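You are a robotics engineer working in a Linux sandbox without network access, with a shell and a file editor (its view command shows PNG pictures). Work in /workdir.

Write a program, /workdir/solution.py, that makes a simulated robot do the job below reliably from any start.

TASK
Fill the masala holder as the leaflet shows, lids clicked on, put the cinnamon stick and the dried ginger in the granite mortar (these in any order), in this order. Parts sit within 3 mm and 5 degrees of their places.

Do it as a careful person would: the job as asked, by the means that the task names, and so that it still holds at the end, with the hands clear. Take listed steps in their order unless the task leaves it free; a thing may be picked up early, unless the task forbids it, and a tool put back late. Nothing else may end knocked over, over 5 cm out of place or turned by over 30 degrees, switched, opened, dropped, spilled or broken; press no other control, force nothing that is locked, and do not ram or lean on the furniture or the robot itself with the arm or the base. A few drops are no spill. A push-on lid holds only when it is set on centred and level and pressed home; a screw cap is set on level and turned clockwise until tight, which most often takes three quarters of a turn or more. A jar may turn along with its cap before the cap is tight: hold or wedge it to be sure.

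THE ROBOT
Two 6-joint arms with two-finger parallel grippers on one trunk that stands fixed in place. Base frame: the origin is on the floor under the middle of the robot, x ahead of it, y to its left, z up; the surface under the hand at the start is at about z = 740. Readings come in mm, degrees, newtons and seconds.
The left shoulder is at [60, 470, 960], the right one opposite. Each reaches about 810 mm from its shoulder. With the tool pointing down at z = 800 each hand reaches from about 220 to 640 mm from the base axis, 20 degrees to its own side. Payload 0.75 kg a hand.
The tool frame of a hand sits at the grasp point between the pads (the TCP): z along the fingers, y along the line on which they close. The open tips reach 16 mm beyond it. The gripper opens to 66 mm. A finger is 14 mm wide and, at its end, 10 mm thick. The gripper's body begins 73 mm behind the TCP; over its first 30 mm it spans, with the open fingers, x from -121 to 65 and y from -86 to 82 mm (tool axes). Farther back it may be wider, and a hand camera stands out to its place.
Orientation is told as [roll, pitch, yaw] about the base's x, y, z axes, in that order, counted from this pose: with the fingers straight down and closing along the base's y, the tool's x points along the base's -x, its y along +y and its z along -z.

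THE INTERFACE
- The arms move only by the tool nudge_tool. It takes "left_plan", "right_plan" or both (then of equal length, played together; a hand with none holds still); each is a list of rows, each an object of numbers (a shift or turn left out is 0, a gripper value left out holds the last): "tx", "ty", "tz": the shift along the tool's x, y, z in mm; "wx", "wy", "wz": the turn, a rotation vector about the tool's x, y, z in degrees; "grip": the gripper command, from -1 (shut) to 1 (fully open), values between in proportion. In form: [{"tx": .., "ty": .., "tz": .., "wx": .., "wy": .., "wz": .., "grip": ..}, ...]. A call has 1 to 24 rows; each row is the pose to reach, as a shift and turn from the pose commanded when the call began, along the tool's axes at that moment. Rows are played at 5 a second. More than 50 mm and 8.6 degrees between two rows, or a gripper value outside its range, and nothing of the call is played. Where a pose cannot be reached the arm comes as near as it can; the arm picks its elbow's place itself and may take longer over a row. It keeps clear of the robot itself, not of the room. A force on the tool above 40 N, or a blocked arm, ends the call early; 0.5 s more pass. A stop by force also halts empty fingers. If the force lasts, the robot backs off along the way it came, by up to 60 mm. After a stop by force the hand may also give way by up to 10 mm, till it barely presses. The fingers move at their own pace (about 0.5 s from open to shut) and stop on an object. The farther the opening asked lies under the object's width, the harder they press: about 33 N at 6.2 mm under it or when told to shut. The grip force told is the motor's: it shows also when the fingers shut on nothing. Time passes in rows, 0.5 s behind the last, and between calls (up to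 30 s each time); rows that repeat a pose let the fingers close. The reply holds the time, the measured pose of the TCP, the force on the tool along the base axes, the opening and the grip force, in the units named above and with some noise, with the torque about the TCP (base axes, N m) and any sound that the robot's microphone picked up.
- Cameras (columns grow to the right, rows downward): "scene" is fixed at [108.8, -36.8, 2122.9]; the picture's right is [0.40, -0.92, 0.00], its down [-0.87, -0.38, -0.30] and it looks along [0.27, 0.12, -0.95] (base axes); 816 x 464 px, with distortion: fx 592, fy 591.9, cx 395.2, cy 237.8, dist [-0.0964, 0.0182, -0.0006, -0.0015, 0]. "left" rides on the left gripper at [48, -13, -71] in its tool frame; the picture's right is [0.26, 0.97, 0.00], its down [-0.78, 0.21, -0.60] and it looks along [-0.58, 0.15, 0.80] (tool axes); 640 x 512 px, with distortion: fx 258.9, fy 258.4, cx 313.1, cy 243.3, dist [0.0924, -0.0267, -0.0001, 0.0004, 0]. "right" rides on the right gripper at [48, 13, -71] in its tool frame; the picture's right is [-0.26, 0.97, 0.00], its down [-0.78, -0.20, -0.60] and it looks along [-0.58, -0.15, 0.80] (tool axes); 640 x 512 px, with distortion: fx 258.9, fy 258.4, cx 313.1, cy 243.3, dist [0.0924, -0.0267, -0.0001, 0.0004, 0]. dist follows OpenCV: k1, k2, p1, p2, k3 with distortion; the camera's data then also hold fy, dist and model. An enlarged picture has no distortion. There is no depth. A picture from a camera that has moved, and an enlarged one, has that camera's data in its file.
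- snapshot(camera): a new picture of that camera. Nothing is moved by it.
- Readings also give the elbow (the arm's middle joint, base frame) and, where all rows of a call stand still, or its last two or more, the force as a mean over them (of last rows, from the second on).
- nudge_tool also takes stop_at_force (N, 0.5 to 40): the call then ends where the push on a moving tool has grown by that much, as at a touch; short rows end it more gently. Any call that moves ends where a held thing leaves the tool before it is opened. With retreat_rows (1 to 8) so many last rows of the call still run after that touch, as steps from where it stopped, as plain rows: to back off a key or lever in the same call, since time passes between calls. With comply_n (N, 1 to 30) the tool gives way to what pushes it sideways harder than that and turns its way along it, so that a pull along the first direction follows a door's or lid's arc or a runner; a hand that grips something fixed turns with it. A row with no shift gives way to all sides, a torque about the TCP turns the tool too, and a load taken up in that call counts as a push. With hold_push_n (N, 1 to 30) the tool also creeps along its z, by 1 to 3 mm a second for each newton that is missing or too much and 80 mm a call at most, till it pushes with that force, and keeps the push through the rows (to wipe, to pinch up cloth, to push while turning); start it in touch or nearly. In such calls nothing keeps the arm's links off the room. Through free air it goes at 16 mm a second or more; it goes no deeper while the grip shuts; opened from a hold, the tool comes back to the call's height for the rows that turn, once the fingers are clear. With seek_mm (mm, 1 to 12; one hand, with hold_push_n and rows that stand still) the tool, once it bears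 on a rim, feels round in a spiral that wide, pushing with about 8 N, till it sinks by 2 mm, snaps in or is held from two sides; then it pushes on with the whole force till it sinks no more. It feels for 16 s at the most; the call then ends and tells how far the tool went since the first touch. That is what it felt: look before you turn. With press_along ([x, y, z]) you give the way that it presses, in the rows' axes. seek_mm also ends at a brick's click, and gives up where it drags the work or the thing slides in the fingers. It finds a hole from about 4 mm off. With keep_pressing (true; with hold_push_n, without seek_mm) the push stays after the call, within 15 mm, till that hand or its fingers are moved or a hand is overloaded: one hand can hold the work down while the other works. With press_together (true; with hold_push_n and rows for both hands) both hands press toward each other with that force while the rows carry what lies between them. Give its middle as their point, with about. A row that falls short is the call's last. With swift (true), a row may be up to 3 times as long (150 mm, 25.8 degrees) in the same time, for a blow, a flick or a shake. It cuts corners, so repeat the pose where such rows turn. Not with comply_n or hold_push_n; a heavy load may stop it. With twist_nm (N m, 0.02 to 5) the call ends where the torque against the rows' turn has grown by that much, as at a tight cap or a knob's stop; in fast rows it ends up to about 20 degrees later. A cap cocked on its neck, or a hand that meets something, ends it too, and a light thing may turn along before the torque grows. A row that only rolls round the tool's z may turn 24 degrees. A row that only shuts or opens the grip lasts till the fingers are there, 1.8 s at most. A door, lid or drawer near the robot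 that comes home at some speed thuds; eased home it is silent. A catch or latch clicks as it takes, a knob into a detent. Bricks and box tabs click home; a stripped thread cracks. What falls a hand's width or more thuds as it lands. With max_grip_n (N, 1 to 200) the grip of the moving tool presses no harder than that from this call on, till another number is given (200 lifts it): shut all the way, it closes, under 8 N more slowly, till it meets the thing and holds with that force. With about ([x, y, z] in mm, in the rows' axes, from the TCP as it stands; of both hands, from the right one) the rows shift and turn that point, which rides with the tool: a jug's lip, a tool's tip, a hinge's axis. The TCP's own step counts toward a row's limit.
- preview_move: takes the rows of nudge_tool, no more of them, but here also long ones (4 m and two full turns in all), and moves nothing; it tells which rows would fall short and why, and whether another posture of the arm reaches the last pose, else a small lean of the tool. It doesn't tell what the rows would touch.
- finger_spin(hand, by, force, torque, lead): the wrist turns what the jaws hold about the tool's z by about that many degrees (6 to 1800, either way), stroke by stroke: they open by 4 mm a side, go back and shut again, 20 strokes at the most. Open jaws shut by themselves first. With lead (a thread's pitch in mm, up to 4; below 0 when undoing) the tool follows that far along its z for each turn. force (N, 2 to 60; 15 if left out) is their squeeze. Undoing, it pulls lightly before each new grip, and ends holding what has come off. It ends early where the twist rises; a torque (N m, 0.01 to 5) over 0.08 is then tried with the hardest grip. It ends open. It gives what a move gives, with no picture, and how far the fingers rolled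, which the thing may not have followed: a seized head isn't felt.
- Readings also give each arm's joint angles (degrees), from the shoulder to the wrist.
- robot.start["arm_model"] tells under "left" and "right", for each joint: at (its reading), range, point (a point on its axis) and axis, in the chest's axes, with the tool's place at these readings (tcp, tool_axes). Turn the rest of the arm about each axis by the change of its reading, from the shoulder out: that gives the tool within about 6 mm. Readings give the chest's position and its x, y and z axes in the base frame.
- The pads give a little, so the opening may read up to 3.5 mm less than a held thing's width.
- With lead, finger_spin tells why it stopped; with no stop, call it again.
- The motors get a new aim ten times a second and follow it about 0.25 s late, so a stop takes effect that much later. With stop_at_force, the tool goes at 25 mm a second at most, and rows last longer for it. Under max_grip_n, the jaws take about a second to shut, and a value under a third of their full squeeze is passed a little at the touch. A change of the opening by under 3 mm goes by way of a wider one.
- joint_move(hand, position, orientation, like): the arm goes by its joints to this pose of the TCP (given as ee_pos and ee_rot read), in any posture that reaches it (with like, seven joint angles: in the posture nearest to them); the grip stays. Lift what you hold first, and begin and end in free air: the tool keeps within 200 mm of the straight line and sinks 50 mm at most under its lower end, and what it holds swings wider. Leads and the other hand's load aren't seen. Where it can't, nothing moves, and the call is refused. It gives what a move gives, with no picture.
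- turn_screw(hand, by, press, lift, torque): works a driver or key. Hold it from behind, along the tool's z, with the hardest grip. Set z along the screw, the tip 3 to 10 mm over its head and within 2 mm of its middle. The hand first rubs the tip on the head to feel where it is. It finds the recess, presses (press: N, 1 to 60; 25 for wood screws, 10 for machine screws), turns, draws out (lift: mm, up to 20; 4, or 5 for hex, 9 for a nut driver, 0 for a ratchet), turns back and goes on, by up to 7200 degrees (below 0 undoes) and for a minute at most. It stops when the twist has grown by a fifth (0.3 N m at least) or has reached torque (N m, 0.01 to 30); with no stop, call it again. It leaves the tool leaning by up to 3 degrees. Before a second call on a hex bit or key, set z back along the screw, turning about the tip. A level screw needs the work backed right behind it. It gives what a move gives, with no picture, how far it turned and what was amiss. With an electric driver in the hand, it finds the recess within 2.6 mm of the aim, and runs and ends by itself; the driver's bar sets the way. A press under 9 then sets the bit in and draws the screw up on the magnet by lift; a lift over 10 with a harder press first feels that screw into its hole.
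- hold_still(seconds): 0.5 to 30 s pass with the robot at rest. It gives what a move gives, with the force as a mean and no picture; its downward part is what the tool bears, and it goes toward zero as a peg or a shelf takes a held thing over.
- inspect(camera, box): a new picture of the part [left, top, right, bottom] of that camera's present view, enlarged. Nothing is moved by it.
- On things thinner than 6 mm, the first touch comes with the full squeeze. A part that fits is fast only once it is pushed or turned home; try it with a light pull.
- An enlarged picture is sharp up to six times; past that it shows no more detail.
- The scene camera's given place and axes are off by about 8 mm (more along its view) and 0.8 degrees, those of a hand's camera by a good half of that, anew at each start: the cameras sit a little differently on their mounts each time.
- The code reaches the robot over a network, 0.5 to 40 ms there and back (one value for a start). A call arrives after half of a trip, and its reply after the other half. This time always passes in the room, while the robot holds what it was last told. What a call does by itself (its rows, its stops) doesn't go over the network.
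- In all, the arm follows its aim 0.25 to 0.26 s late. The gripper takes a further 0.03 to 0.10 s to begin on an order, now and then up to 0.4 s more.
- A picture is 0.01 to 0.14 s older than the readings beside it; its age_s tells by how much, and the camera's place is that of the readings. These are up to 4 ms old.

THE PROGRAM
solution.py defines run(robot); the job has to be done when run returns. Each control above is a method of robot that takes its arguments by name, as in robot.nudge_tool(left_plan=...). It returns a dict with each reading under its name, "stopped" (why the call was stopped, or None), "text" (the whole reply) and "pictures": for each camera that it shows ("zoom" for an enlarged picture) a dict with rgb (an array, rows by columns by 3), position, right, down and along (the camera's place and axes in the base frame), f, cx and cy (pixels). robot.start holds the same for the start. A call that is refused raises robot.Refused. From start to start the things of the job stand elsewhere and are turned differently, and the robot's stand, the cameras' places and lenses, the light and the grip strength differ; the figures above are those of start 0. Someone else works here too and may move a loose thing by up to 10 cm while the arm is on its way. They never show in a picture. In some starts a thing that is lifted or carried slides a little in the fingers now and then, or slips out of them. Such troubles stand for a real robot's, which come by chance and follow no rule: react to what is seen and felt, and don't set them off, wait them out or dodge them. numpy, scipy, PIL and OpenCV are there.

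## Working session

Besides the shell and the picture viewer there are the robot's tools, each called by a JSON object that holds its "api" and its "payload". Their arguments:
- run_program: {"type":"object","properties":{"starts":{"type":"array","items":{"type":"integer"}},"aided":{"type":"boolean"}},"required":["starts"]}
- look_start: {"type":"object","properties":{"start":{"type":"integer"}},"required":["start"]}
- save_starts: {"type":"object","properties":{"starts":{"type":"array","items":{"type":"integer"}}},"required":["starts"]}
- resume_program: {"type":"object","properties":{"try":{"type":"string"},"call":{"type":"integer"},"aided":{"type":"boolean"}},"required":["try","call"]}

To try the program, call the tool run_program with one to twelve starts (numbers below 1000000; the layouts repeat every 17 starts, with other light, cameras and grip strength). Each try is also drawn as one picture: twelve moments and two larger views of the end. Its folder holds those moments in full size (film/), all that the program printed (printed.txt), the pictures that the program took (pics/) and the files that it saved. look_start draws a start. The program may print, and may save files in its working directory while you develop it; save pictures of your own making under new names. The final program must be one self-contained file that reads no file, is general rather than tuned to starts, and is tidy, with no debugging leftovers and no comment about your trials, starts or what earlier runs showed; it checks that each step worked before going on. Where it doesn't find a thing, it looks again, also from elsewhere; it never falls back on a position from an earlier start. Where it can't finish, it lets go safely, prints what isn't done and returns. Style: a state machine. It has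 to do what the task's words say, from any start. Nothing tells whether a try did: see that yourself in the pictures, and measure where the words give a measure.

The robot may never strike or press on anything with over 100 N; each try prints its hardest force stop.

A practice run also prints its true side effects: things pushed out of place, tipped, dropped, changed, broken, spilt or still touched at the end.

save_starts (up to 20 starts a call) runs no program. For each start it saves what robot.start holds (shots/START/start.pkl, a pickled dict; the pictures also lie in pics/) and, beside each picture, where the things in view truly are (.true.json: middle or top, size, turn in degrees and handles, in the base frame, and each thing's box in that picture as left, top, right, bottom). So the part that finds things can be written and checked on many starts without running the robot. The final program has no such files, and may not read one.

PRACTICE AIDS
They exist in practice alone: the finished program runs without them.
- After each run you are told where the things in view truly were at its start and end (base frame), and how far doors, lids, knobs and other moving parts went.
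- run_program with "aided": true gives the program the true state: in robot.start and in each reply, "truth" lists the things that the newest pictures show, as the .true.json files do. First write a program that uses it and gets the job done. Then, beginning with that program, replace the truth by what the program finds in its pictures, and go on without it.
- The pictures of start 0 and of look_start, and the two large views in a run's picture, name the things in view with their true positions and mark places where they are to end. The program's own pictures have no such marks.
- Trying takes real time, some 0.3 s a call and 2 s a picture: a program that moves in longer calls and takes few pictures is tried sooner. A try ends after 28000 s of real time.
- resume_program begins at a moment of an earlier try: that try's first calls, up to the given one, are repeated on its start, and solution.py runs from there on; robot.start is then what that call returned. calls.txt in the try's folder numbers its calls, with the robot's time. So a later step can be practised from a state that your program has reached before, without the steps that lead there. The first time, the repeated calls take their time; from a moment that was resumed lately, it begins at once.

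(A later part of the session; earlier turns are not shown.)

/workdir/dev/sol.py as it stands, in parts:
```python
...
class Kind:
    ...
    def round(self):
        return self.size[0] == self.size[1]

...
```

View /tmp/m.png

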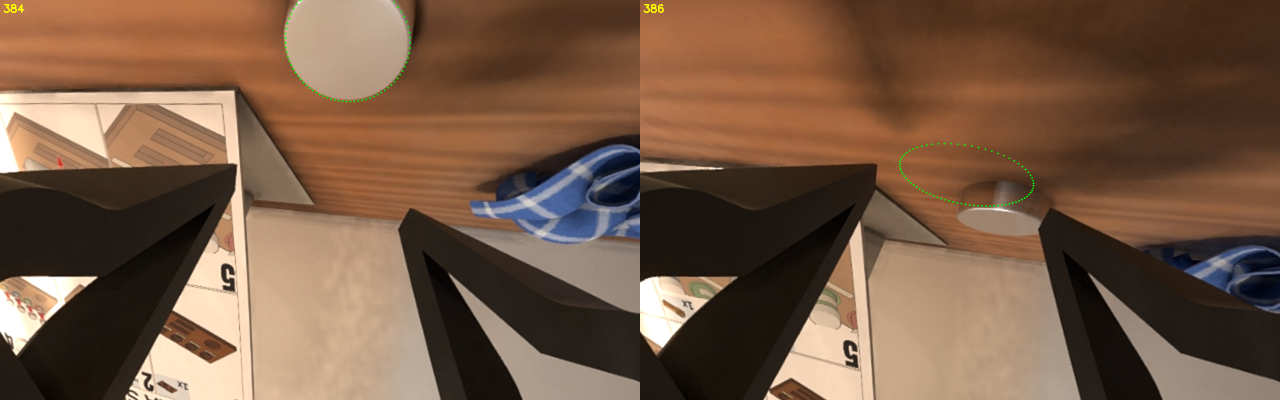

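```bash
cd /workdir; grep -E '^ +[0-9]+ holder|^    (clove|cardamom|pepper|tea|lid|mortar|pestle|scoop|cinnamon|ginger) (left|right)|pulled|SETBACK|adapt' runs/035_start1043/out.txt | cut -c1-130 | sed 's/  */ /g' | awk '/holder \[/{print substr($0,1,40); next} {print}' | paste -sd' ' | fold -w 220; echo; grep -n SETBACK runs/035_start1055/out.txt
```

```text
 9 holder [545.57 25.98] -90.1 mor(493,-  37 holder [622.17 8.8 ] -89.9 mor(493,-  60 holder [622.17 8.8 ] -89.9 mor(493,-  scoop right to None tilt 8 effort 10.0   72 holder [622.17 8.8 ] -89.9 mor(493,-  pulled [-77.75
 -17.36 4.96] [-81.21 -17.26 0. ] [582.02 7.38] -78.79626126799545  82 holder [579.77 8.75] -80.6 mor(493,-  clove left to None tilt 0 effort 6.2   94 holder [579.77 8.75] -80.6 mor(493,-  scoop right to None tilt 0 effo
rt 7.5   106 holder [579.77 8.76] -80.6 mor(493,  cinnamon left to None tilt 8 effort 4.6   118 holder [579.77 8.75] -80.6 mor(493,  pulled [-75.29 32.65 3.05] [-76.87 34.22 0. ] [534.39 37.61] -75.39760375155502  128 ho
lder [536.04 36.07] -77.3 mor(493  pepper left to pepper tin in its well tilt 45 effort 8.3   141 holder [536.01 36.09] -77.3 mor(493  tea left to None tilt 39 effort 13.7   153 holder [536.01 36.09] -77.3 mor(493  tea r
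ight to tea tin in its well tilt 35 effort 4.1   166 holder [535.31 35.64] -77.6 mor(493  cardamom left to cardamom tin in its well tilt 24 effort 2.7   179 holder [535.3 35.65] -77.6 mor(493,  clove left to clove tin in
 its well tilt 8 effort 1.1   192 holder [535.31 35.66] -77.6 mor(493  lid left to lid on the pepper tin tilt 39 effort 6.0   205 holder [536.38 35.68] -77.7 mor(493  lid left to None tilt 0 effort 8.5   217 holder [536.
38 35.68] -77.7 mor(493  lid right to lid on the tea tin tilt 30 effort 4.1   230 holder [536.33 35.67] -77.7 mor(493  lid left to lid on the cardamom tin tilt 24 effort 2.5   243 holder [536.32 35.67] -77.7 mor(493  lid
 left to lid on the clove tin tilt 48 effort 9.0   256 holder [536.35 35.63] -77.7 mor(493  mortar right to mortar in its recess tilt 35 effort 11.1   269 holder [536.32 35.66] -77.7 pes(618  pestle right to pestle in it
s slot tilt -30 effort 7.3   282 holder [536.35 35.67] -77.7 sco(397  scoop right to scoop in its slot tilt 8 effort 3.1   scoop right to scoop in its slot tilt 16 effort 6.7   scoop right to scoop in its slot tilt 16 ef
fort 6.9   scoop right to scoop in its slot tilt 16 effort 6.1   307 holder [538.51 36.85] -77.3 cin(374  cinnamon left to cinnamon in the mortar tilt 0 effort 2.0   319 holder [538.51 36.85] -77.3 gin(391  ginger right 
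to None tilt 0 effort 6.9   331 holder [538.51 36.85] -77.3 gin(376  ginger left to ginger in the mortar tilt 0 effort 3.0   343 holder [538.51 36.85] -77.2 

229:SETBACK Setback('the lid is no longer in sight') 
404:SETBACK Stopped('stopped in row 4 (right hand): the held thing left the tool; the commanded pose is now the measured one') 
420:SETBACK Setback('the pestle is not seen in the fingers') 
```

```bash
cd /workdir; cat src/40_arm.py; cat dev/mk_w.py
```

```text
# ---------------------------------------------------------------- the arms

SIDES = {"left": 1, "right": -1}
UPPER_ARM, FOREARM, HAND = np.array([59.5, 0, 300]), 300.0, 199.75
LOWEST_JOINTS = np.array([-170, -95, 22, -150, 12, -165]) * DEG
HIGHEST_JOINTS = np.array([170, 69.7, 170, 150, 122, 165]) * DEG
STIFFNESS = np.array([3.4, 3.4, 3.4, 1.3, 1.3, 1.3]) / DEG
SHOULDER_TORQUE = 13.0


def shoulder(hand):
    return np.array([60.0, 470.0 * SIDES[hand], 960.0])


def chain(hand, joints):
    """The tool's pose, the six joint axes and a point on each of them."""
    base = rot_z(joints[0])
    elbow = shoulder(hand) + base @ rot_y(joints[1]) @ UPPER_ARM
    forearm = base @ rot_y(joints[1] + joints[2])
    wrist = elbow + FOREARM * forearm[:, 2]
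    rolled = forearm @ rot_z(joints[3])
    rotation = rolled @ rot_y(joints[4]) @ rot_z(joints[5])
    axes = np.array([UP, base[:, 1], base[:, 1], forearm[:, 2], rolled[:, 1], rotation[:, 2]])
    points = np.array([shoulder(hand), shoulder(hand), elbow, wrist, wrist, wrist])
    return pose(wrist + HAND * rotation[:, 2], rotation), axes, points


def forward(hand, joints):
    return chain(hand, joints)[0]


def backward(hand, tool, least_elbow=0.0):
    """The joint angles for a tool pose, or for each of a stack; where that is too far, the hand ends short of it."""
    x, y, z = (tool[..., :3, 3] - HAND * tool[..., :3, 2] - shoulder(hand)).T
    upper, offset = np.linalg.norm(UPPER_ARM), np.arctan2(UPPER_ARM[0], UPPER_ARM[2])
    bend = np.arccos(np.clip((x * x + y * y + z * z - upper ** 2 - FOREARM ** 2) / (2 * upper * FOREARM), -1, 1))
    bend = np.maximum(bend, least_elbow - offset)
    lean = np.arctan2(np.hypot(x, y), z) - np.arctan2(FOREARM * np.sin(bend), upper + FOREARM * np.cos(bend))
    heading = np.arctan2(y, x)
    ahead, aside, upward = np.moveaxis(tool[..., :3, :3], (-2, -1), (0, 1))
    ahead, aside = np.cos(heading) * ahead + np.sin(heading) * aside, np.cos(heading) * aside - np.sin(heading) * ahead
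    cos, sin = np.cos(lean + bend), np.sin(lean + bend)
    across, along = cos * ahead - sin * upward, sin * ahead + cos * upward
    return np.array([heading, lean - offset, bend + offset, np.arctan2(aside[2], across[2]),
                     np.arccos(np.clip(along[2], -1, 1)), np.arctan2(along[1], -along[0])]).T


def joint_room(joints):
    return np.minimum(joints - LOWEST_JOINTS, HIGHEST_JOINTS - joints).min(-1)


def torques(hand, joints, force, own_weight=True):
    """What the arm's weight and a force (N) on the tool do to each joint, in N m."""
    tool, axes, points = chain(hand, joints)
    loads = [(tool[:3, 3], np.asarray(force, float), 6)]
    if own_weight:
        loads += [(points[1:3].mean(0), -12.8 * UP, 2), (points[2:4].mean(0), -9.8 * UP, 3),
                  (apply(tool, (-10, 0, -120)), -8.8 * UP, 6)]
    return sum((np.cross(place - points, pull) * axes).sum(1) * (np.arange(6) < count)
               for place, pull, count in loads) / 1000


def overloaded(joints, mass):
    """Whether the shoulder is too weak to lift a thing of this mass (kg) here; it can still hold and lower it."""
    _, lean, bend, roll, wrist, _ = joints.T
    weight, slope = 9.81 * mass, lean + bend
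    upper = UPPER_ARM[0] * np.cos(lean) + UPPER_ARM[2] * np.sin(lean)
    hand = np.sin(slope) * np.cos(wrist) + np.cos(slope) * np.sin(wrist) * np.cos(roll)
    torque = upper * (25 + weight) + FOREARM * np.sin(slope) * (13.7 + weight) + HAND * hand * (3.5 + weight)
    return torque / 1000 > SHOULDER_TORQUE


def aimed(azimuth, tilt, roll=0.0):
    """The tool's rotation with the fingers tilted from straight down toward an azimuth."""
    return rot_z(azimuth) @ rot_y(np.pi - tilt) @ rot_z(roll)


class Calibration:
    """Where the hand and its camera truly are at given joint readings.

    The numbers: six joint offsets, the joints' give under load, a step of the base and one of the camera's seat.
    They are fitted to views (joint angles with the camera's true pose) and to where the camera sees the fingertips.
    """

    EXPECTED = np.r_[np.zeros(6), np.array([0, 0.05, 0.05, 0.5, 0.5, 0]) * DEG, np.zeros(12)]
    SPREAD = np.r_[np.full(6, 2 * DEG), np.array([1e-4, 0.05, 0.05, 0.3, 0.3, 1e-4]) * DEG,
                   spread((15, 15, 3), (0.25, 0.25, 1e-4)), spread(6, 0.45)]

    def __init__(self, hand, mount):
        self.hand, self.given_mount, self.fingertips = hand, mount, None
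        self.forget()

    def forget(self):
        self.views = []
        self.adopt(self.EXPECTED)

    def adopt(self, numbers):
        self.numbers = numbers
        self.base = pose(shoulder(self.hand)) @ step(numbers[12:18]) @ pose(-shoulder(self.hand))
        self.from_base = inverse(self.base)
        self.mount = self.given_mount @ step(numbers[18:])

    def errors(self, joints, load):
        return self.numbers[:6] + self.numbers[6:12] * torques(self.hand, joints, -9.81 * load * UP)

    def tool(self, joints, load=0.0):
        return self.base @ forward(self.hand, joints + self.errors(joints, load))

    def joints(self, tool, load=0.0):
        true = backward(self.hand, self.from_base @ tool, LOWEST_JOINTS[2] + self.numbers[2])
        return true - self.errors(true - self.errors(true, load), load)

    def rough_joints(self, tool):
        return backward(self.hand, self.from_base @ tool) - self.numbers[:6]

    def misses(self, numbers):
        self.adopt(numbers)
        parts = [(numbers - self.EXPECTED) / self.SPREAD]
        parts += [as_step(inverse(self.tool(joints)) @ camera @ inverse(self.mount)) / spread(0.6, 0.17)
                  for joints, camera in self.views]
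        if self.fingertips is not None:
            parts.append((apply(self.mount, self.fingertips) - FINGERTIPS) / 0.3)
        return np.concatenate(parts)

    def solve(self):
        """Fit the numbers; gives the worst miss as a multiple of the usual one."""
        numbers = self.numbers
        for _ in range(3):
            misses = self.misses(numbers)
            slopes = np.array([self.misses(numbers + 1e-3 * nudge) - misses for nudge in np.diag(self.SPREAD)]).T / 1e-3
            numbers = numbers - self.SPREAD * np.linalg.lstsq(slopes, misses, rcond=None)[0]
        return np.abs(self.misses(numbers)[len(numbers):]).max()


class Stopped(Exception):
    """A move ended early."""


def eased(count):
    """Fractions of a way that starts and ends gently."""
    even = np.arange(1, count + 1) / count
    return 0.3 * even + 0.7 * even ** 2 * (3 - 2 * even)


class Arm:
    """One arm. It is commanded joint by joint, so that each joint's friction can be allowed for."""

    def __init__(self, robot, hand):
        self.robot, self.hand, self.side = robot, hand, SIDES[hand]
        self.load, self.sounds, self.in_step = 0.0, [], False
        self.learned, self.mishaps = np.zeros((2, 6)), []
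        self.take(robot.start)
        self.commanded = self.reading
        self.model = Calibration(hand, inverse(self.reading) @ Picture.of(robot.start["pictures"][hand]).camera)

    def take(self, reply):
        self.reply = reply
        swing = Rotation.from_euler("xyz", reply[self.hand + "_ee_rot"], degrees=True).as_matrix()
        self.reading = pose(reply[self.hand + "_ee_pos"], swing @ rot_y(np.pi))
        self.joints = backward(self.hand, self.reading)
        self.opening, self.squeeze = reply[self.hand + "_gripper_width"], reply[self.hand + "_finger_force"]
        self.sounds += re.findall("snap|click|pop", str(reply.get("heard")))

    @property
    def clicked(self):
        """Whether the last that was heard of a lid is that it went on."""
        return bool(self.sounds) and self.sounds[-1] != "pop"

    @property
    def tool(self):
        return self.model.tool(self.joints, self.load)

    @property
    def pinned(self):
        """Whether the arm is stretched too far to lift what it holds."""
        return overloaded(self.joints, self.load)

    @property
    def command(self):
        return backward(self.hand, self.commanded)

    def picture(self):
        picture = Picture.of(self.robot.snapshot(camera=self.hand)["pictures"][self.hand])
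        self.reading = picture.camera @ inverse(self.model.given_mount)
        self.joints = backward(self.hand, self.reading)
        picture.camera = self.tool @ self.model.mount
        return picture

    def enlargement(self, box):
        picture = Picture.of(self.robot.inspect(camera=self.hand, box=box)["pictures"]["zoom"])
        picture.camera = self.tool @ self.model.mount @ inverse(self.reading @ self.model.given_mount) @ picture.camera
        return picture

    def lag(self, joints, direction):
        """By how much the command must lead these joint angles, moving in this direction (-1..1 for each)."""
        load = -9.81 * self.load * UP
        weight = torques(self.hand, joints, load)[1]
        sag = torques(self.hand, joints, load, own_weight=False) / STIFFNESS
        rising = np.array([0.15, 0.1 - 0.05 * weight, -0.2, 0.1, 0, 0.1]) * DEG + self.learned[1]
        falling = np.array([-0.15, -0.9 - 0.2 * weight, -0.8, -0.1, -0.15, -0.1]) * DEG + self.learned[0]
        return falling + (rising - falling) * (direction + 1) / 2 - sag

    def play(self, commands, opening=None, **options):
        """Play joint commands, one a row."""
        poses, last = [], self.commanded
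        for joints in commands:
            goal = forward(self.hand, joints)
            gap = as_step(inverse(last) @ goal)
            count = int(max(np.linalg.norm(gap[:3]) / 49, np.linalg.norm(gap[3:]) / (8.4 * DEG))) + 1
            poses += [between(last, goal, (index + 1) / count) for index in range(count)]
            last = goal
        for first in range(0, len(poses), 24):
            part = poses[first:first + 24]
            steps = [as_step(inverse(self.commanded) @ goal) / spread(1, 1) for goal in part]
            rows = [dict(zip(("tx", "ty", "tz", "wx", "wy", "wz"), map(float, six))) for six in steps]
            if opening is not None:
                rows[0]["grip"] = float(np.clip(opening / 33 - 1, -1, 1))
            self.take(self.robot.nudge_tool(**{self.hand + "_plan": rows}, **options))
            self.commanded = part[-1]
            trace(self, part, opening)  #DEV
            if self.reply["stopped"]:
                note('    STOP', self.reply['text'][:300].replace('\n', ' | '))  #DEV
                self.commanded, self.in_step = self.reading, False
                raise Stopped(self.reply["stopped"])

    def follow(self, path, free=True, **options):
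        """Run through these joint angles, leading each joint by its lag. A move through free air teaches the lag."""
        commands, last, direction = [], self.joints, np.zeros(6)
        for joints in path:
            moving = np.abs(joints - last) > 0.08 * DEG
            if direction[1] < 0 and moving[1] and joints[1] > last[1]:
                commands += commands[-1:]
            direction = np.where(moving, np.sign(joints - last), direction)
            commands.append(joints + self.lag(joints, direction))
            last = np.where(moving, joints, last)
        self.play(commands, **options)
        keep(what='miss', hand=self.hand, free=free, load=self.load, direction=direction, miss=path[-1] - self.joints, dz=(self.tool - self.model.tool(path[-1], self.load))[:3, 3], joints=self.joints, time=self.reply['time_s'])  #DEV
        if free:
            miss = np.clip(path[-1] - self.joints, -0.5 * DEG, 0.5 * DEG) * [0.3, 0.3, 0.15, 0, 0, 0]
            self.learned += miss * [direction < 0, direction > 0]

    def paced(self, poses, speed):
        """Joint angles, one set a row, for a gentle run through these tool poses at about speed (mm a row)."""
        joints = np.array([self.model.joints(where, self.load) for where in poses])
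        shifts = np.linalg.norm(np.diff([where[:3, 3] for where in poses], axis=0), axis=1)
        swings = np.abs(np.diff(joints, axis=0)).max(1) / (0.18 * DEG)
        rows = np.r_[0, np.cumsum(np.maximum(shifts, swings) / speed + 1e-6)]
        times = rows[-1] * eased(int(rows[-1] * 1.3) + 2)
        return list(np.array([np.interp(times, rows, angles) for angles in joints.T]).T)

    def run_along(self, legs, speed, **options):
        self.follow([joints for poses in legs for joints in self.paced(poses, speed)], **options)

    def glide(self, goal, speed=14, **options):
        """Move the tool along a straight line."""
        self.run_along([[between(self.tool, goal, part) for part in np.linspace(0, 1, 8)]], speed, **options)

    def trim(self, point, target, tolerance=0.5, tries=5):
        """Bring a point of the tool over a target with the wrist alone, the other joints being too coarse for that."""
        for index in range(tries + 1):
            miss = (target - apply(self.tool, point))[:2]
            if np.linalg.norm(miss) < tolerance or index == tries:
                return np.linalg.norm(miss)
            tool, axes, points = chain(self.hand, self.joints)
            slopes = np.cross(axes, apply(tool, point) - points)[3:5, :2].T
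            change = np.linalg.solve(slopes.T @ slopes + 30 ** 2 * np.eye(2), slopes.T @ miss)
            self.play([self.command + np.r_[0, 0, 0, np.clip(change, -1.5 * DEG, 1.5 * DEG), 0]])

    def sink(self, depth):
        """Go down by a few mm from where the tool is, keeping whatever the wrist has been trimmed by."""
        if depth < 0.3:
            return
        lower = self.model.joints(shifted(self.tool, -UP * depth), self.load)
        change, command = lower - self.joints, self.command
        if change[1] > -0.1 * DEG:
            command[1] = max(command[1], self.joints[1] + self.lag(self.joints, 1)[1])
        else:
            command[1] = self.joints[1] + self.lag(self.joints, -1)[1]
        self.play([command + part * change for part in eased(2 + int(depth / 4))])

    def push(self, newtons):
        """Press down harder by this much."""
        self.play([self.command + torques(self.hand, self.joints, -newtons * UP, own_weight=False) / STIFFNESS])

    def relax(self):
        """Stop pressing on whatever the tool touches."""
        self.play([self.joints + self.lag(self.joints, 0)] * 2)

    def grip(self, opening):
        self.play([self.command] * 2, opening)

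    def sweep(self, goal, **options):
        """Go straight to these joint angles."""
        count = int(np.abs(goal - self.joints).max() / (5 * DEG)) + 3
        self.follow([self.joints + part * (goal - self.joints) for part in eased(count)], **options)

    def jump(self, goal):
        """Go to a pose that is given in full, so that the commanded pose is a known one again."""
        angles = Rotation.from_matrix(goal[:3, :3] @ rot_y(np.pi)).as_euler("xyz", degrees=True)
        self.take(self.robot.joint_move(hand=self.hand, position=goal[:3, 3].tolist(), orientation=angles.tolist(),
                                        like=list(self.reply[self.hand + "_joint angles"])))
        self.commanded, self.in_step = goal, True

    def resync(self):
        if not self.in_step:
            self.jump(shifted(self.reading, 15 * UP))

    def resting(self, heading):
        """Joint angles with the hand high and near the shoulder, turned inward by a heading."""
        return np.array([-heading * self.side, -10 * DEG, 95 * DEG, 0, 90 * DEG, 0])
"""mk_w.py run:n ... -> /tmp/w_<run>.pkl : world at the n-th scene survey (0-based; -1 last)"""
from surv import *
import sys,pickle,sol
sol.note=lambda *a:None
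for a in sys.argv[1:]:
    run,n=a.split(':'); d=glob.glob('/workdir/runs/%s_start%s'%tuple(run.split('_')))[0]
    S=surveys(d); S=[g for g in S if len(g)==len(S[0]) and json.load(open(g[0][:-4]+'.json'))['position'][2]>1400]
    w=World(); w.take_in(top_from(S[0])); w.update([],set()); w.take_in(top_from(S[int(n)]))
    done=[s for s in SEATS[:4] if w.shows(s)]; done=w.update(done,set()); w.top=None
    pickle.dump((w,[SEATS.index(s) for s in done]),open('/tmp/w_%s.pkl'%run,'wb')); print(run,[s.name for s in done],[(t.name,t.fallen,t.pose[:3,3].round().tolist(),round(yaw_of(t.pose)/DEG),round(np.arcsin(t.pose[2,0])/DEG)) for t in w.things if t.name in SPICES or t.name=='cinnamon'])
```

```bash
cd /workdir; grep -n 'scoop right to scoop' runs/035_start1043/out.txt; awk '/scoop right to scoop/{f=1} /cinnamon left to cinnamon/{f=0} f' runs/035_start1043/out.txt | cut -c1-150 | sed 's/  */ /g' | grep -vE 'approach$|grasp$|carry$|release$|aim$|insert$|bent|width [0-9.]+ [0-9.]+$'; echo ======; sed -n 392,450p runs/035_start1055/out.txt | cut -c1-170 | sed 's/  */ /g'
```

```text
380:    scoop right to scoop in its slot tilt 8 effort 3.1 
402:    scoop right to scoop in its slot tilt 16 effort 6.7 
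425:    scoop right to scoop in its slot tilt 16 effort 6.9 
446:    scoop right to scoop in its slot tilt 16 effort 6.1 
 scoop right to scoop in its slot tilt 8 effort 3.1 
 found [0.08 0.22 1.25] lean 0.1 (0.0) yaw -0.5 support 0.87 0.83 84
 found [0.39 0.49 0.18] lean 0.2 (0.1) yaw 0.4 support 0.84 0.80 81
 at [-0.32 1.18 0.3 ] dz -0.2 q2 34.5 q5 39.2
 in hand [-1.53 0.64 -0.72 -0.13 1.83 0.98] support 0.92 82 width 25.0
 holder [ 0.27 0.96 0.45 -0.01 0. 0.04] support 0.84 107
 trimmed [ 0.2 -0.2 13.3] 0.2 [-3.8, -3.3, -0.1] []
 entered [0.5 0.4 7.8] 0.1 [-0.8, -0.1, 4.1] []
 centred [0.5 0.4 7.8] 0.1 [-0.8, -0.1, 4.1] []
 feel [0. 0.] [0.1 0.2 6.1] 0.1 [-3.8, -3.2, 3.7] []
 down [0.1 0.6 3.9] 0.2 [-4.2, -3.0, 2.9] []
1198.7 check
 check [ 3.6 -0. 5.1] lean 6.1 yaw -0.4 pitch 5.8 support 0.98 95 holder 0.81 157 []
1198.7 choose
 scoop right to scoop in its slot tilt 16 effort 6.7 
 found [ 1.03 -1.09 2.63] lean 7.4 (6.1) yaw -0.2 support 0.95 0.93 90
 found [ 0.4 1.22 -1.97] lean 6.0 (7.4) yaw 0.4 support 0.89 0.88 85
 at [-0.87 -0.25 -0.65] dz 0.8 q2 58.6 q5 68.6
 in hand [-1.94 0.4 0.57 -0.41 -0.43 0.93] support 0.91 75 width 24.7
 holder [ 0.46 0.86 -0.12 -0. 0. 0.19] support 0.88 118
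 trimmed [-0.2 -0.3 10.2] 0.2 [2.1, 2.5, 3.2] []
 entered [0.7 0.2 9. ] 0.3 [-1.2, 0.1, 3.8] []
 centred [0.7 0.2 9. ] 0.3 [-1.2, 0.1, 3.8] []
 feel [0. 0.] [0.5 0.4 8.2] 0.4 [-2.9, -1.5, 3.5] []
 feel [0. 0.] [-0.1 0.1 7.4] 0.4 [-2.3, -1.0, 3.6] []
 down [-0.1 0.1 6.7] 0.2 [-4.7, -3.3, 4.5] []
1225.3 check
 check [2.86 0.06 4.12] lean 6.1 yaw 0.2 pitch 5.5 support 0.92 86 holder 0.82 159 []
1225.3 choose
 scoop right to scoop in its slot tilt 16 effort 6.9 
 found [ 1.4 -1.12 1.73] lean 7.3 (6.1) yaw 0.0 support 0.96 0.91 91
 found [ 0.82 1.17 -1.32] lean 6.0 (7.3) yaw -0.3 support 0.79 0.77 78
 at [ 0.51 -1.3 -1.03] dz 0.9 q2 59.1 q5 68.9
 in hand [-1.82 0.42 2.06 -0.23 -0.91 0.77] support 0.89 84 width 24.9
 holder [0.09 2.45 0.06 0.07 0. 0.44] support 0.86 116
 trimmed [ 0.2 -0.4 13.2] 0.1 [0.2, 0.7, 1.8] []
 entered [ 0.3 -0. 8. ] 0.2 [-1.5, -0.7, 4.6] []
 centred [ 0.3 -0. 8. ] 0.2 [-1.5, -0.7, 4.6] []
 down [1.1 0.2 7.1] 0.3 [-5.0, -2.0, 3.9] []
1247.6 check
 check [2.92 1.1 3.68] lean 5.2 yaw 0.1 pitch 5.1 support 0.90 85 holder 0.74 148 []
1247.6 choose
 scoop right to scoop in its slot tilt 16 effort 6.1 
 found [ 2.85 -2.3 3.65] lean 7.2 (5.2) yaw 0.1 support 0.96 0.91 90
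 found [ 0.28 1.3 -1.24] lean 6.2 (7.2) yaw 0.0 support 0.84 0.83 81
 at [-0.45 0.94 1.03] dz -0.9 q2 59.5 q5 69.7
 in hand [-2.33 0.62 0.67 -0.2 0.34 1.19] support 0.88 75 width 24.7
 holder [-0.26 3.07 0.2 0.07 0.02 0.55] support 0.87 106
 trimmed [ 0.1 0.2 10.5] 0.3 [1.9, 1.3, 0.4] []
 entered [0.7 0.9 7.9] 0.6 [1.0, 1.2, 1.6] []
 centred [-0.8 -0.1 5.1] 0.2 [-3.6, -2.5, 3.7] []
 down [-0.8 -0.1 5.1] 0.2 [-3.6, -2.5, 3.7] []
1273.1 check
 check [ 2.86 -1.04 0.11] lean 1.7 yaw -0.0 pitch -1.0 support 0.95 96 holder 0.83 158 []
1273.1 survey
 307 holder [538.51 36.85] -77.3 cin(374,17,746/0) gin(391,-67,746/0)
1278.4 choose
======
 check [ 2.61 -1.01 6.18] lean 8.5 yaw -0.1 pitch 8.5 support 0.76 103 holder 0.91 304 []
 884.4 choose
 pestle right to pestle in its slot tilt 8 effort 2.9 
 884.4 approach
 found [-0.68 0.09 -0.53] lean 4.3 (8.5) yaw 0.3 support 0.86 0.68 117
 888.3 grasp
 found [ 0.2 0.3 -1.81] lean 2.3 (4.3) yaw 0.3 support 0.81 0.65 112
 at [-1.2 0.3 0.1] dz 0.0 q2 49.2 q5 61.7
 width 24.0 20.7
 895.2 carry
 bent [0 0 0 0] dip 0 cost 7 plain 7
 STOP time_s: 896.6 | left_ee_pos: [60.1, 152.7, 1099.6] | left_ee_rot: [-0.1, -5.7, -90.1] | left_wrist_force: [0.5, 0.3, -0.1] | left_moment: [0.0, 0.0, -0.01] | lef
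SETBACK Stopped('stopped in row 4 (right hand): the held thing left the tool; the commanded pose is now the measured one') 
 896.6 recover
 901.0 survey
 272 holder [497.22 -41.98] -90.7 pes(474,-118,761/7) sco(323,-300,746/0) cin(313,261,746/0) gin(320,-194,746/0)
 905.6 choose
 pestle right to pestle in its slot tilt 0 effort 4.0 
 905.6 approach
 found [-0.58 0.61 -3.54] lean 0.8 (6.7) yaw 2.9 support 0.60 0.54 82
 914.6 grasp
 found [-0.2 -0.91 -0.84] lean 0.8 (0.8) yaw 0.0 support 0.55 0.51 74
 at [-0.25 -0.9 0.56] dz -0.5 q2 51.4 q5 67.0
 width 25.7 20.7
 921.8 carry
 bent [0 0 0 0] dip 0 cost 57 plain 57
 937.0 aim
 in hand [ 0.71 -0.06 0.11 0.01 -1.59 -0.18] support 0.25 22 width 25.7
SETBACK Setback('the pestle is not seen in the fingers') 
 937.0 recover
 940.3 carry
 bent [0 0 0 0] dip 0 cost 79 plain 79
 955.5 aim
 wider 24 0.65 55 from 0.39 35
 in hand [ 5.22 -1.49 -6.21 0.05 -12.65 -0.01] support 0.65 55 width 25.6
 955.5 adapt
 adapt None 0.0963556450345535 [ 422.59 -345.4 746. ]
 955.5 carry
 bent [-80 0 0 160] dip 0 cost 766 plain 1799
 966.5 aim
 in hand [-0.15 0.4 -1.85 -0.07 0.75 1.32] support 0.63 57 width 25.6
 966.5 set_down
 down [1.11 1.18 0.28] [1.1, 0.3, 1.9]
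 969.1 release
 972.9 survey
 287 holder [497.19 -41.99] -90.7 pes(424,-344,746/0) sco(323,-300,746/0) cin(313,261,746/0) gin(320,-194,746/0)
 978.1 choose
 pestle right to pestle in its slot tilt -10 effort 2.7 
 978.1 approach
 found [ 3.42 0.99 -0.72] lean 0.0 (0.0) yaw -0.8 support 0.73 0.61 97
 985.2 grasp
 found [-0.41 -0.06 -0.86] lean 0.0 (0.0) yaw -0.2 support 0.65 0.53 87
 at [ 0.01 -0.99 0.74] dz -0.7 q2 33.8 q5 56.4
 width 26.0 20.9
 991.0 carry
 bent [ 0 80 -80 0] dip 0 cost 712 plain 1946
1000.2 aim
 wider 7.5 0.72 73 from 0.55 47
 in hand [ 3.06 -0.24 1.91 -0.14 2.47 -0.46] support 0.72 73 width 26.0
```

```bash
cd /workdir; cat > dev/st_amiss.py <<'E'
import glob,re,sys,collections
import numpy as np
rows=collections.defaultdict(list)
for d in sorted(glob.glob('/workdir/runs/03[1345]_*')+glob.glob('/workdir/runs/03[6-9]_*')):
    try: L=open(d+'/out.txt').read().split('\n')
    except Exception: continue
    name=None; last={}
    for i,l in enumerate(L):
        m=re.match(r'\s+(\w+) (left|right) to (.*) tilt (-?\d+)',l)
        if m: name=m.group(1); tilt=int(m.group(4)); hand=m.group(2)
        if l.startswith('    down'): last['down']=[float(x) for x in re.findall(r'-?\d+\.?\d*',l)[:3]]
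        if l.startswith('    check'):
            v=[float(x) for x in re.findall(r'-?\d+\.?\d*(?:e-?\d+)?',l)[:6]]
            nxt=L[i+1].split()[-1]
            rows[name if name in('lid','mortar','pestle','scoop') else 'tin'].append((d[-9:],hand,tilt,v,nxt,last.get('down')))
for k,r in rows.items():
    a=np.array([x[3] for x in r]); ok=np.array([x[4]=='survey' for x in r])
    print(k,len(r),'amiss',(~ok).sum(),'ok mean',a[ok][:,[0,1,2,5]].mean(0).round(1),'sd',a[ok][:,[0,1,2,5]].std(0).round(1))
    for x in r:
        if x[4]!='survey': print('    ',x)
E
./py dev/st_amiss.py
```

```text
tin 176 amiss 1 ok mean [-0.2  0.1 -0.6  0. ] sd [1.1 1.1 0.5 0.9]
     ('start1036', 'left', 0, [-1.61, -5.25, 1.06, 4.2, 47.6, -3.8], 'choose', [-0.9, 0.7, -0.7])
lid 171 amiss 0 ok mean [-0.3 -1.   0.6 -0.1] sd [0.9 1.1 0.9 1. ]
mortar 43 amiss 1 ok mean [ 0.6  0.3 -0.2  0.4] sd [0.9 1.  0.4 0.6]
     ('start1038', 'right', 16, [-2.53, 2.8, 5.58, 10.2, 114.9, 10.0], 'choose', [1.0, 2.2, 5.9])
pestle 47 amiss 5 ok mean [ 1.3 -0.3  2.5  1.5] sd [2.  1.4 1.2 1.8]
     ('start1012', 'right', 8, [1.59, -1.25, 1.66, 7.4, 0.1, 0.79], 'choose', [-0.1, -0.4, 5.2])
     ('start1012', 'right', 16, [1.24, -1.11, 5.06, 7.4, -0.8, 0.8], 'choose', [-1.8, -1.0, 2.5])
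     ('start1038', 'right', 0, [-0.95, -1.97, 3.37, 7.0, -0.7, 6.9], 'choose', [0.6, 0.2, 5.8])
     ('start1055', 'right', 0, [1.61, -0.82, 5.76, 0.4, 1.0, 0.4], 'choose', [0.7, 0.4, 7.3])
     ('start1055', 'right', 0, [2.61, -1.01, 6.18, 8.5, -0.1, 8.5], 'choose', [0.3, -0.4, 2.7])
scoop 45 amiss 3 ok mean [ 0.4 -0.3 -0.1 -0.8] sd [1.4 0.9 1.5 1.6]
     ('start1043', 'right', 8, [3.6, -0.0, 5.1, 6.1, -0.4, 5.8], 'choose', [0.1, 0.6, 3.9])
     ('start1043', 'right', 16, [2.86, 0.06, 4.12, 6.1, 0.2, 5.5], 'choose', [-0.1, 0.1, 6.7])
     ('start1043', 'right', 16, [2.92, 1.1, 3.68, 5.2, 0.1, 5.1], 'choose', [1.1, 0.2, 7.1])
```

```bash
cd /workdir; for d in runs/03[1345]_*; do grep -h SETBACK $d/out.txt | sed "s|^|${d#runs/} |" | cut -c1-140 | uniq -c; done
```

```text
      1 031_start1012 SETBACK Setback('the lid is no longer in sight') 
      1 031_start1013 SETBACK Stopped('stopped in row 9 (right hand): the held thing left the tool; the commanded pose is now the measured one') 
      1 031_start1015 SETBACK Setback('the lid is no longer in sight') 
      1 031_start1019 SETBACK Stopped('stopped in row 13 (right hand): the held thing left the tool; the commanded pose is now the measured one') 
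      1 033_start1021 SETBACK Setback('the tea tin does not go in') 
      1 033_start1024 SETBACK Setback('the tea tin is not where it was') 
      1 033_start1026 SETBACK Setback("the right hand's pictures of the holder do not agree") 
      1 033_start1031 SETBACK Setback('the lid is no longer in sight') 
      1 034_start1032 SETBACK Setback("the left hand's pictures of the holder do not agree") 
      1 034_start1033 SETBACK Stopped('stopped in row 10 (left hand): the held thing left the tool; the commanded pose is now the measured one') 
      8 034_start1033 SETBACK Setback('no way is seen to get the pepper tin in its well') 
      1 034_start1035 SETBACK Setback('the cardamom tin is not where it was') 
      1 034_start1036 SETBACK Setback('the lid is no longer in sight') 
      1 034_start1036 SETBACK Stopped('stopped in row 12 (right hand): the held thing left the tool; the commanded pose is now the measured one') 
      1 034_start1037 SETBACK Setback('the lid is no longer in sight') 
      1 035_start1041 SETBACK Setback("the right hand's pictures of the holder do not agree") 
      1 035_start1042 SETBACK Setback('the scoop is not where it was') 
      1 035_start1044 SETBACK Setback('the lid is no longer in sight') 
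      7 035_start1044 SETBACK Setback('no way is seen to get the lid on the tea tin') 
      1 035_start1050 SETBACK Setback('the mortar is not where it was') 
      1 035_start1055 SETBACK Setback('the lid is no longer in sight') 
      1 035_start1055 SETBACK Stopped('stopped in row 4 (right hand): the held thing left the tool; the commanded pose is now the measured one') 
      1 035_start1055 SETBACK Setback('the pestle is not seen in the fingers') 
      1 035_start1062 SETBACK Setback('the cardamom tin is not where it was') 
```

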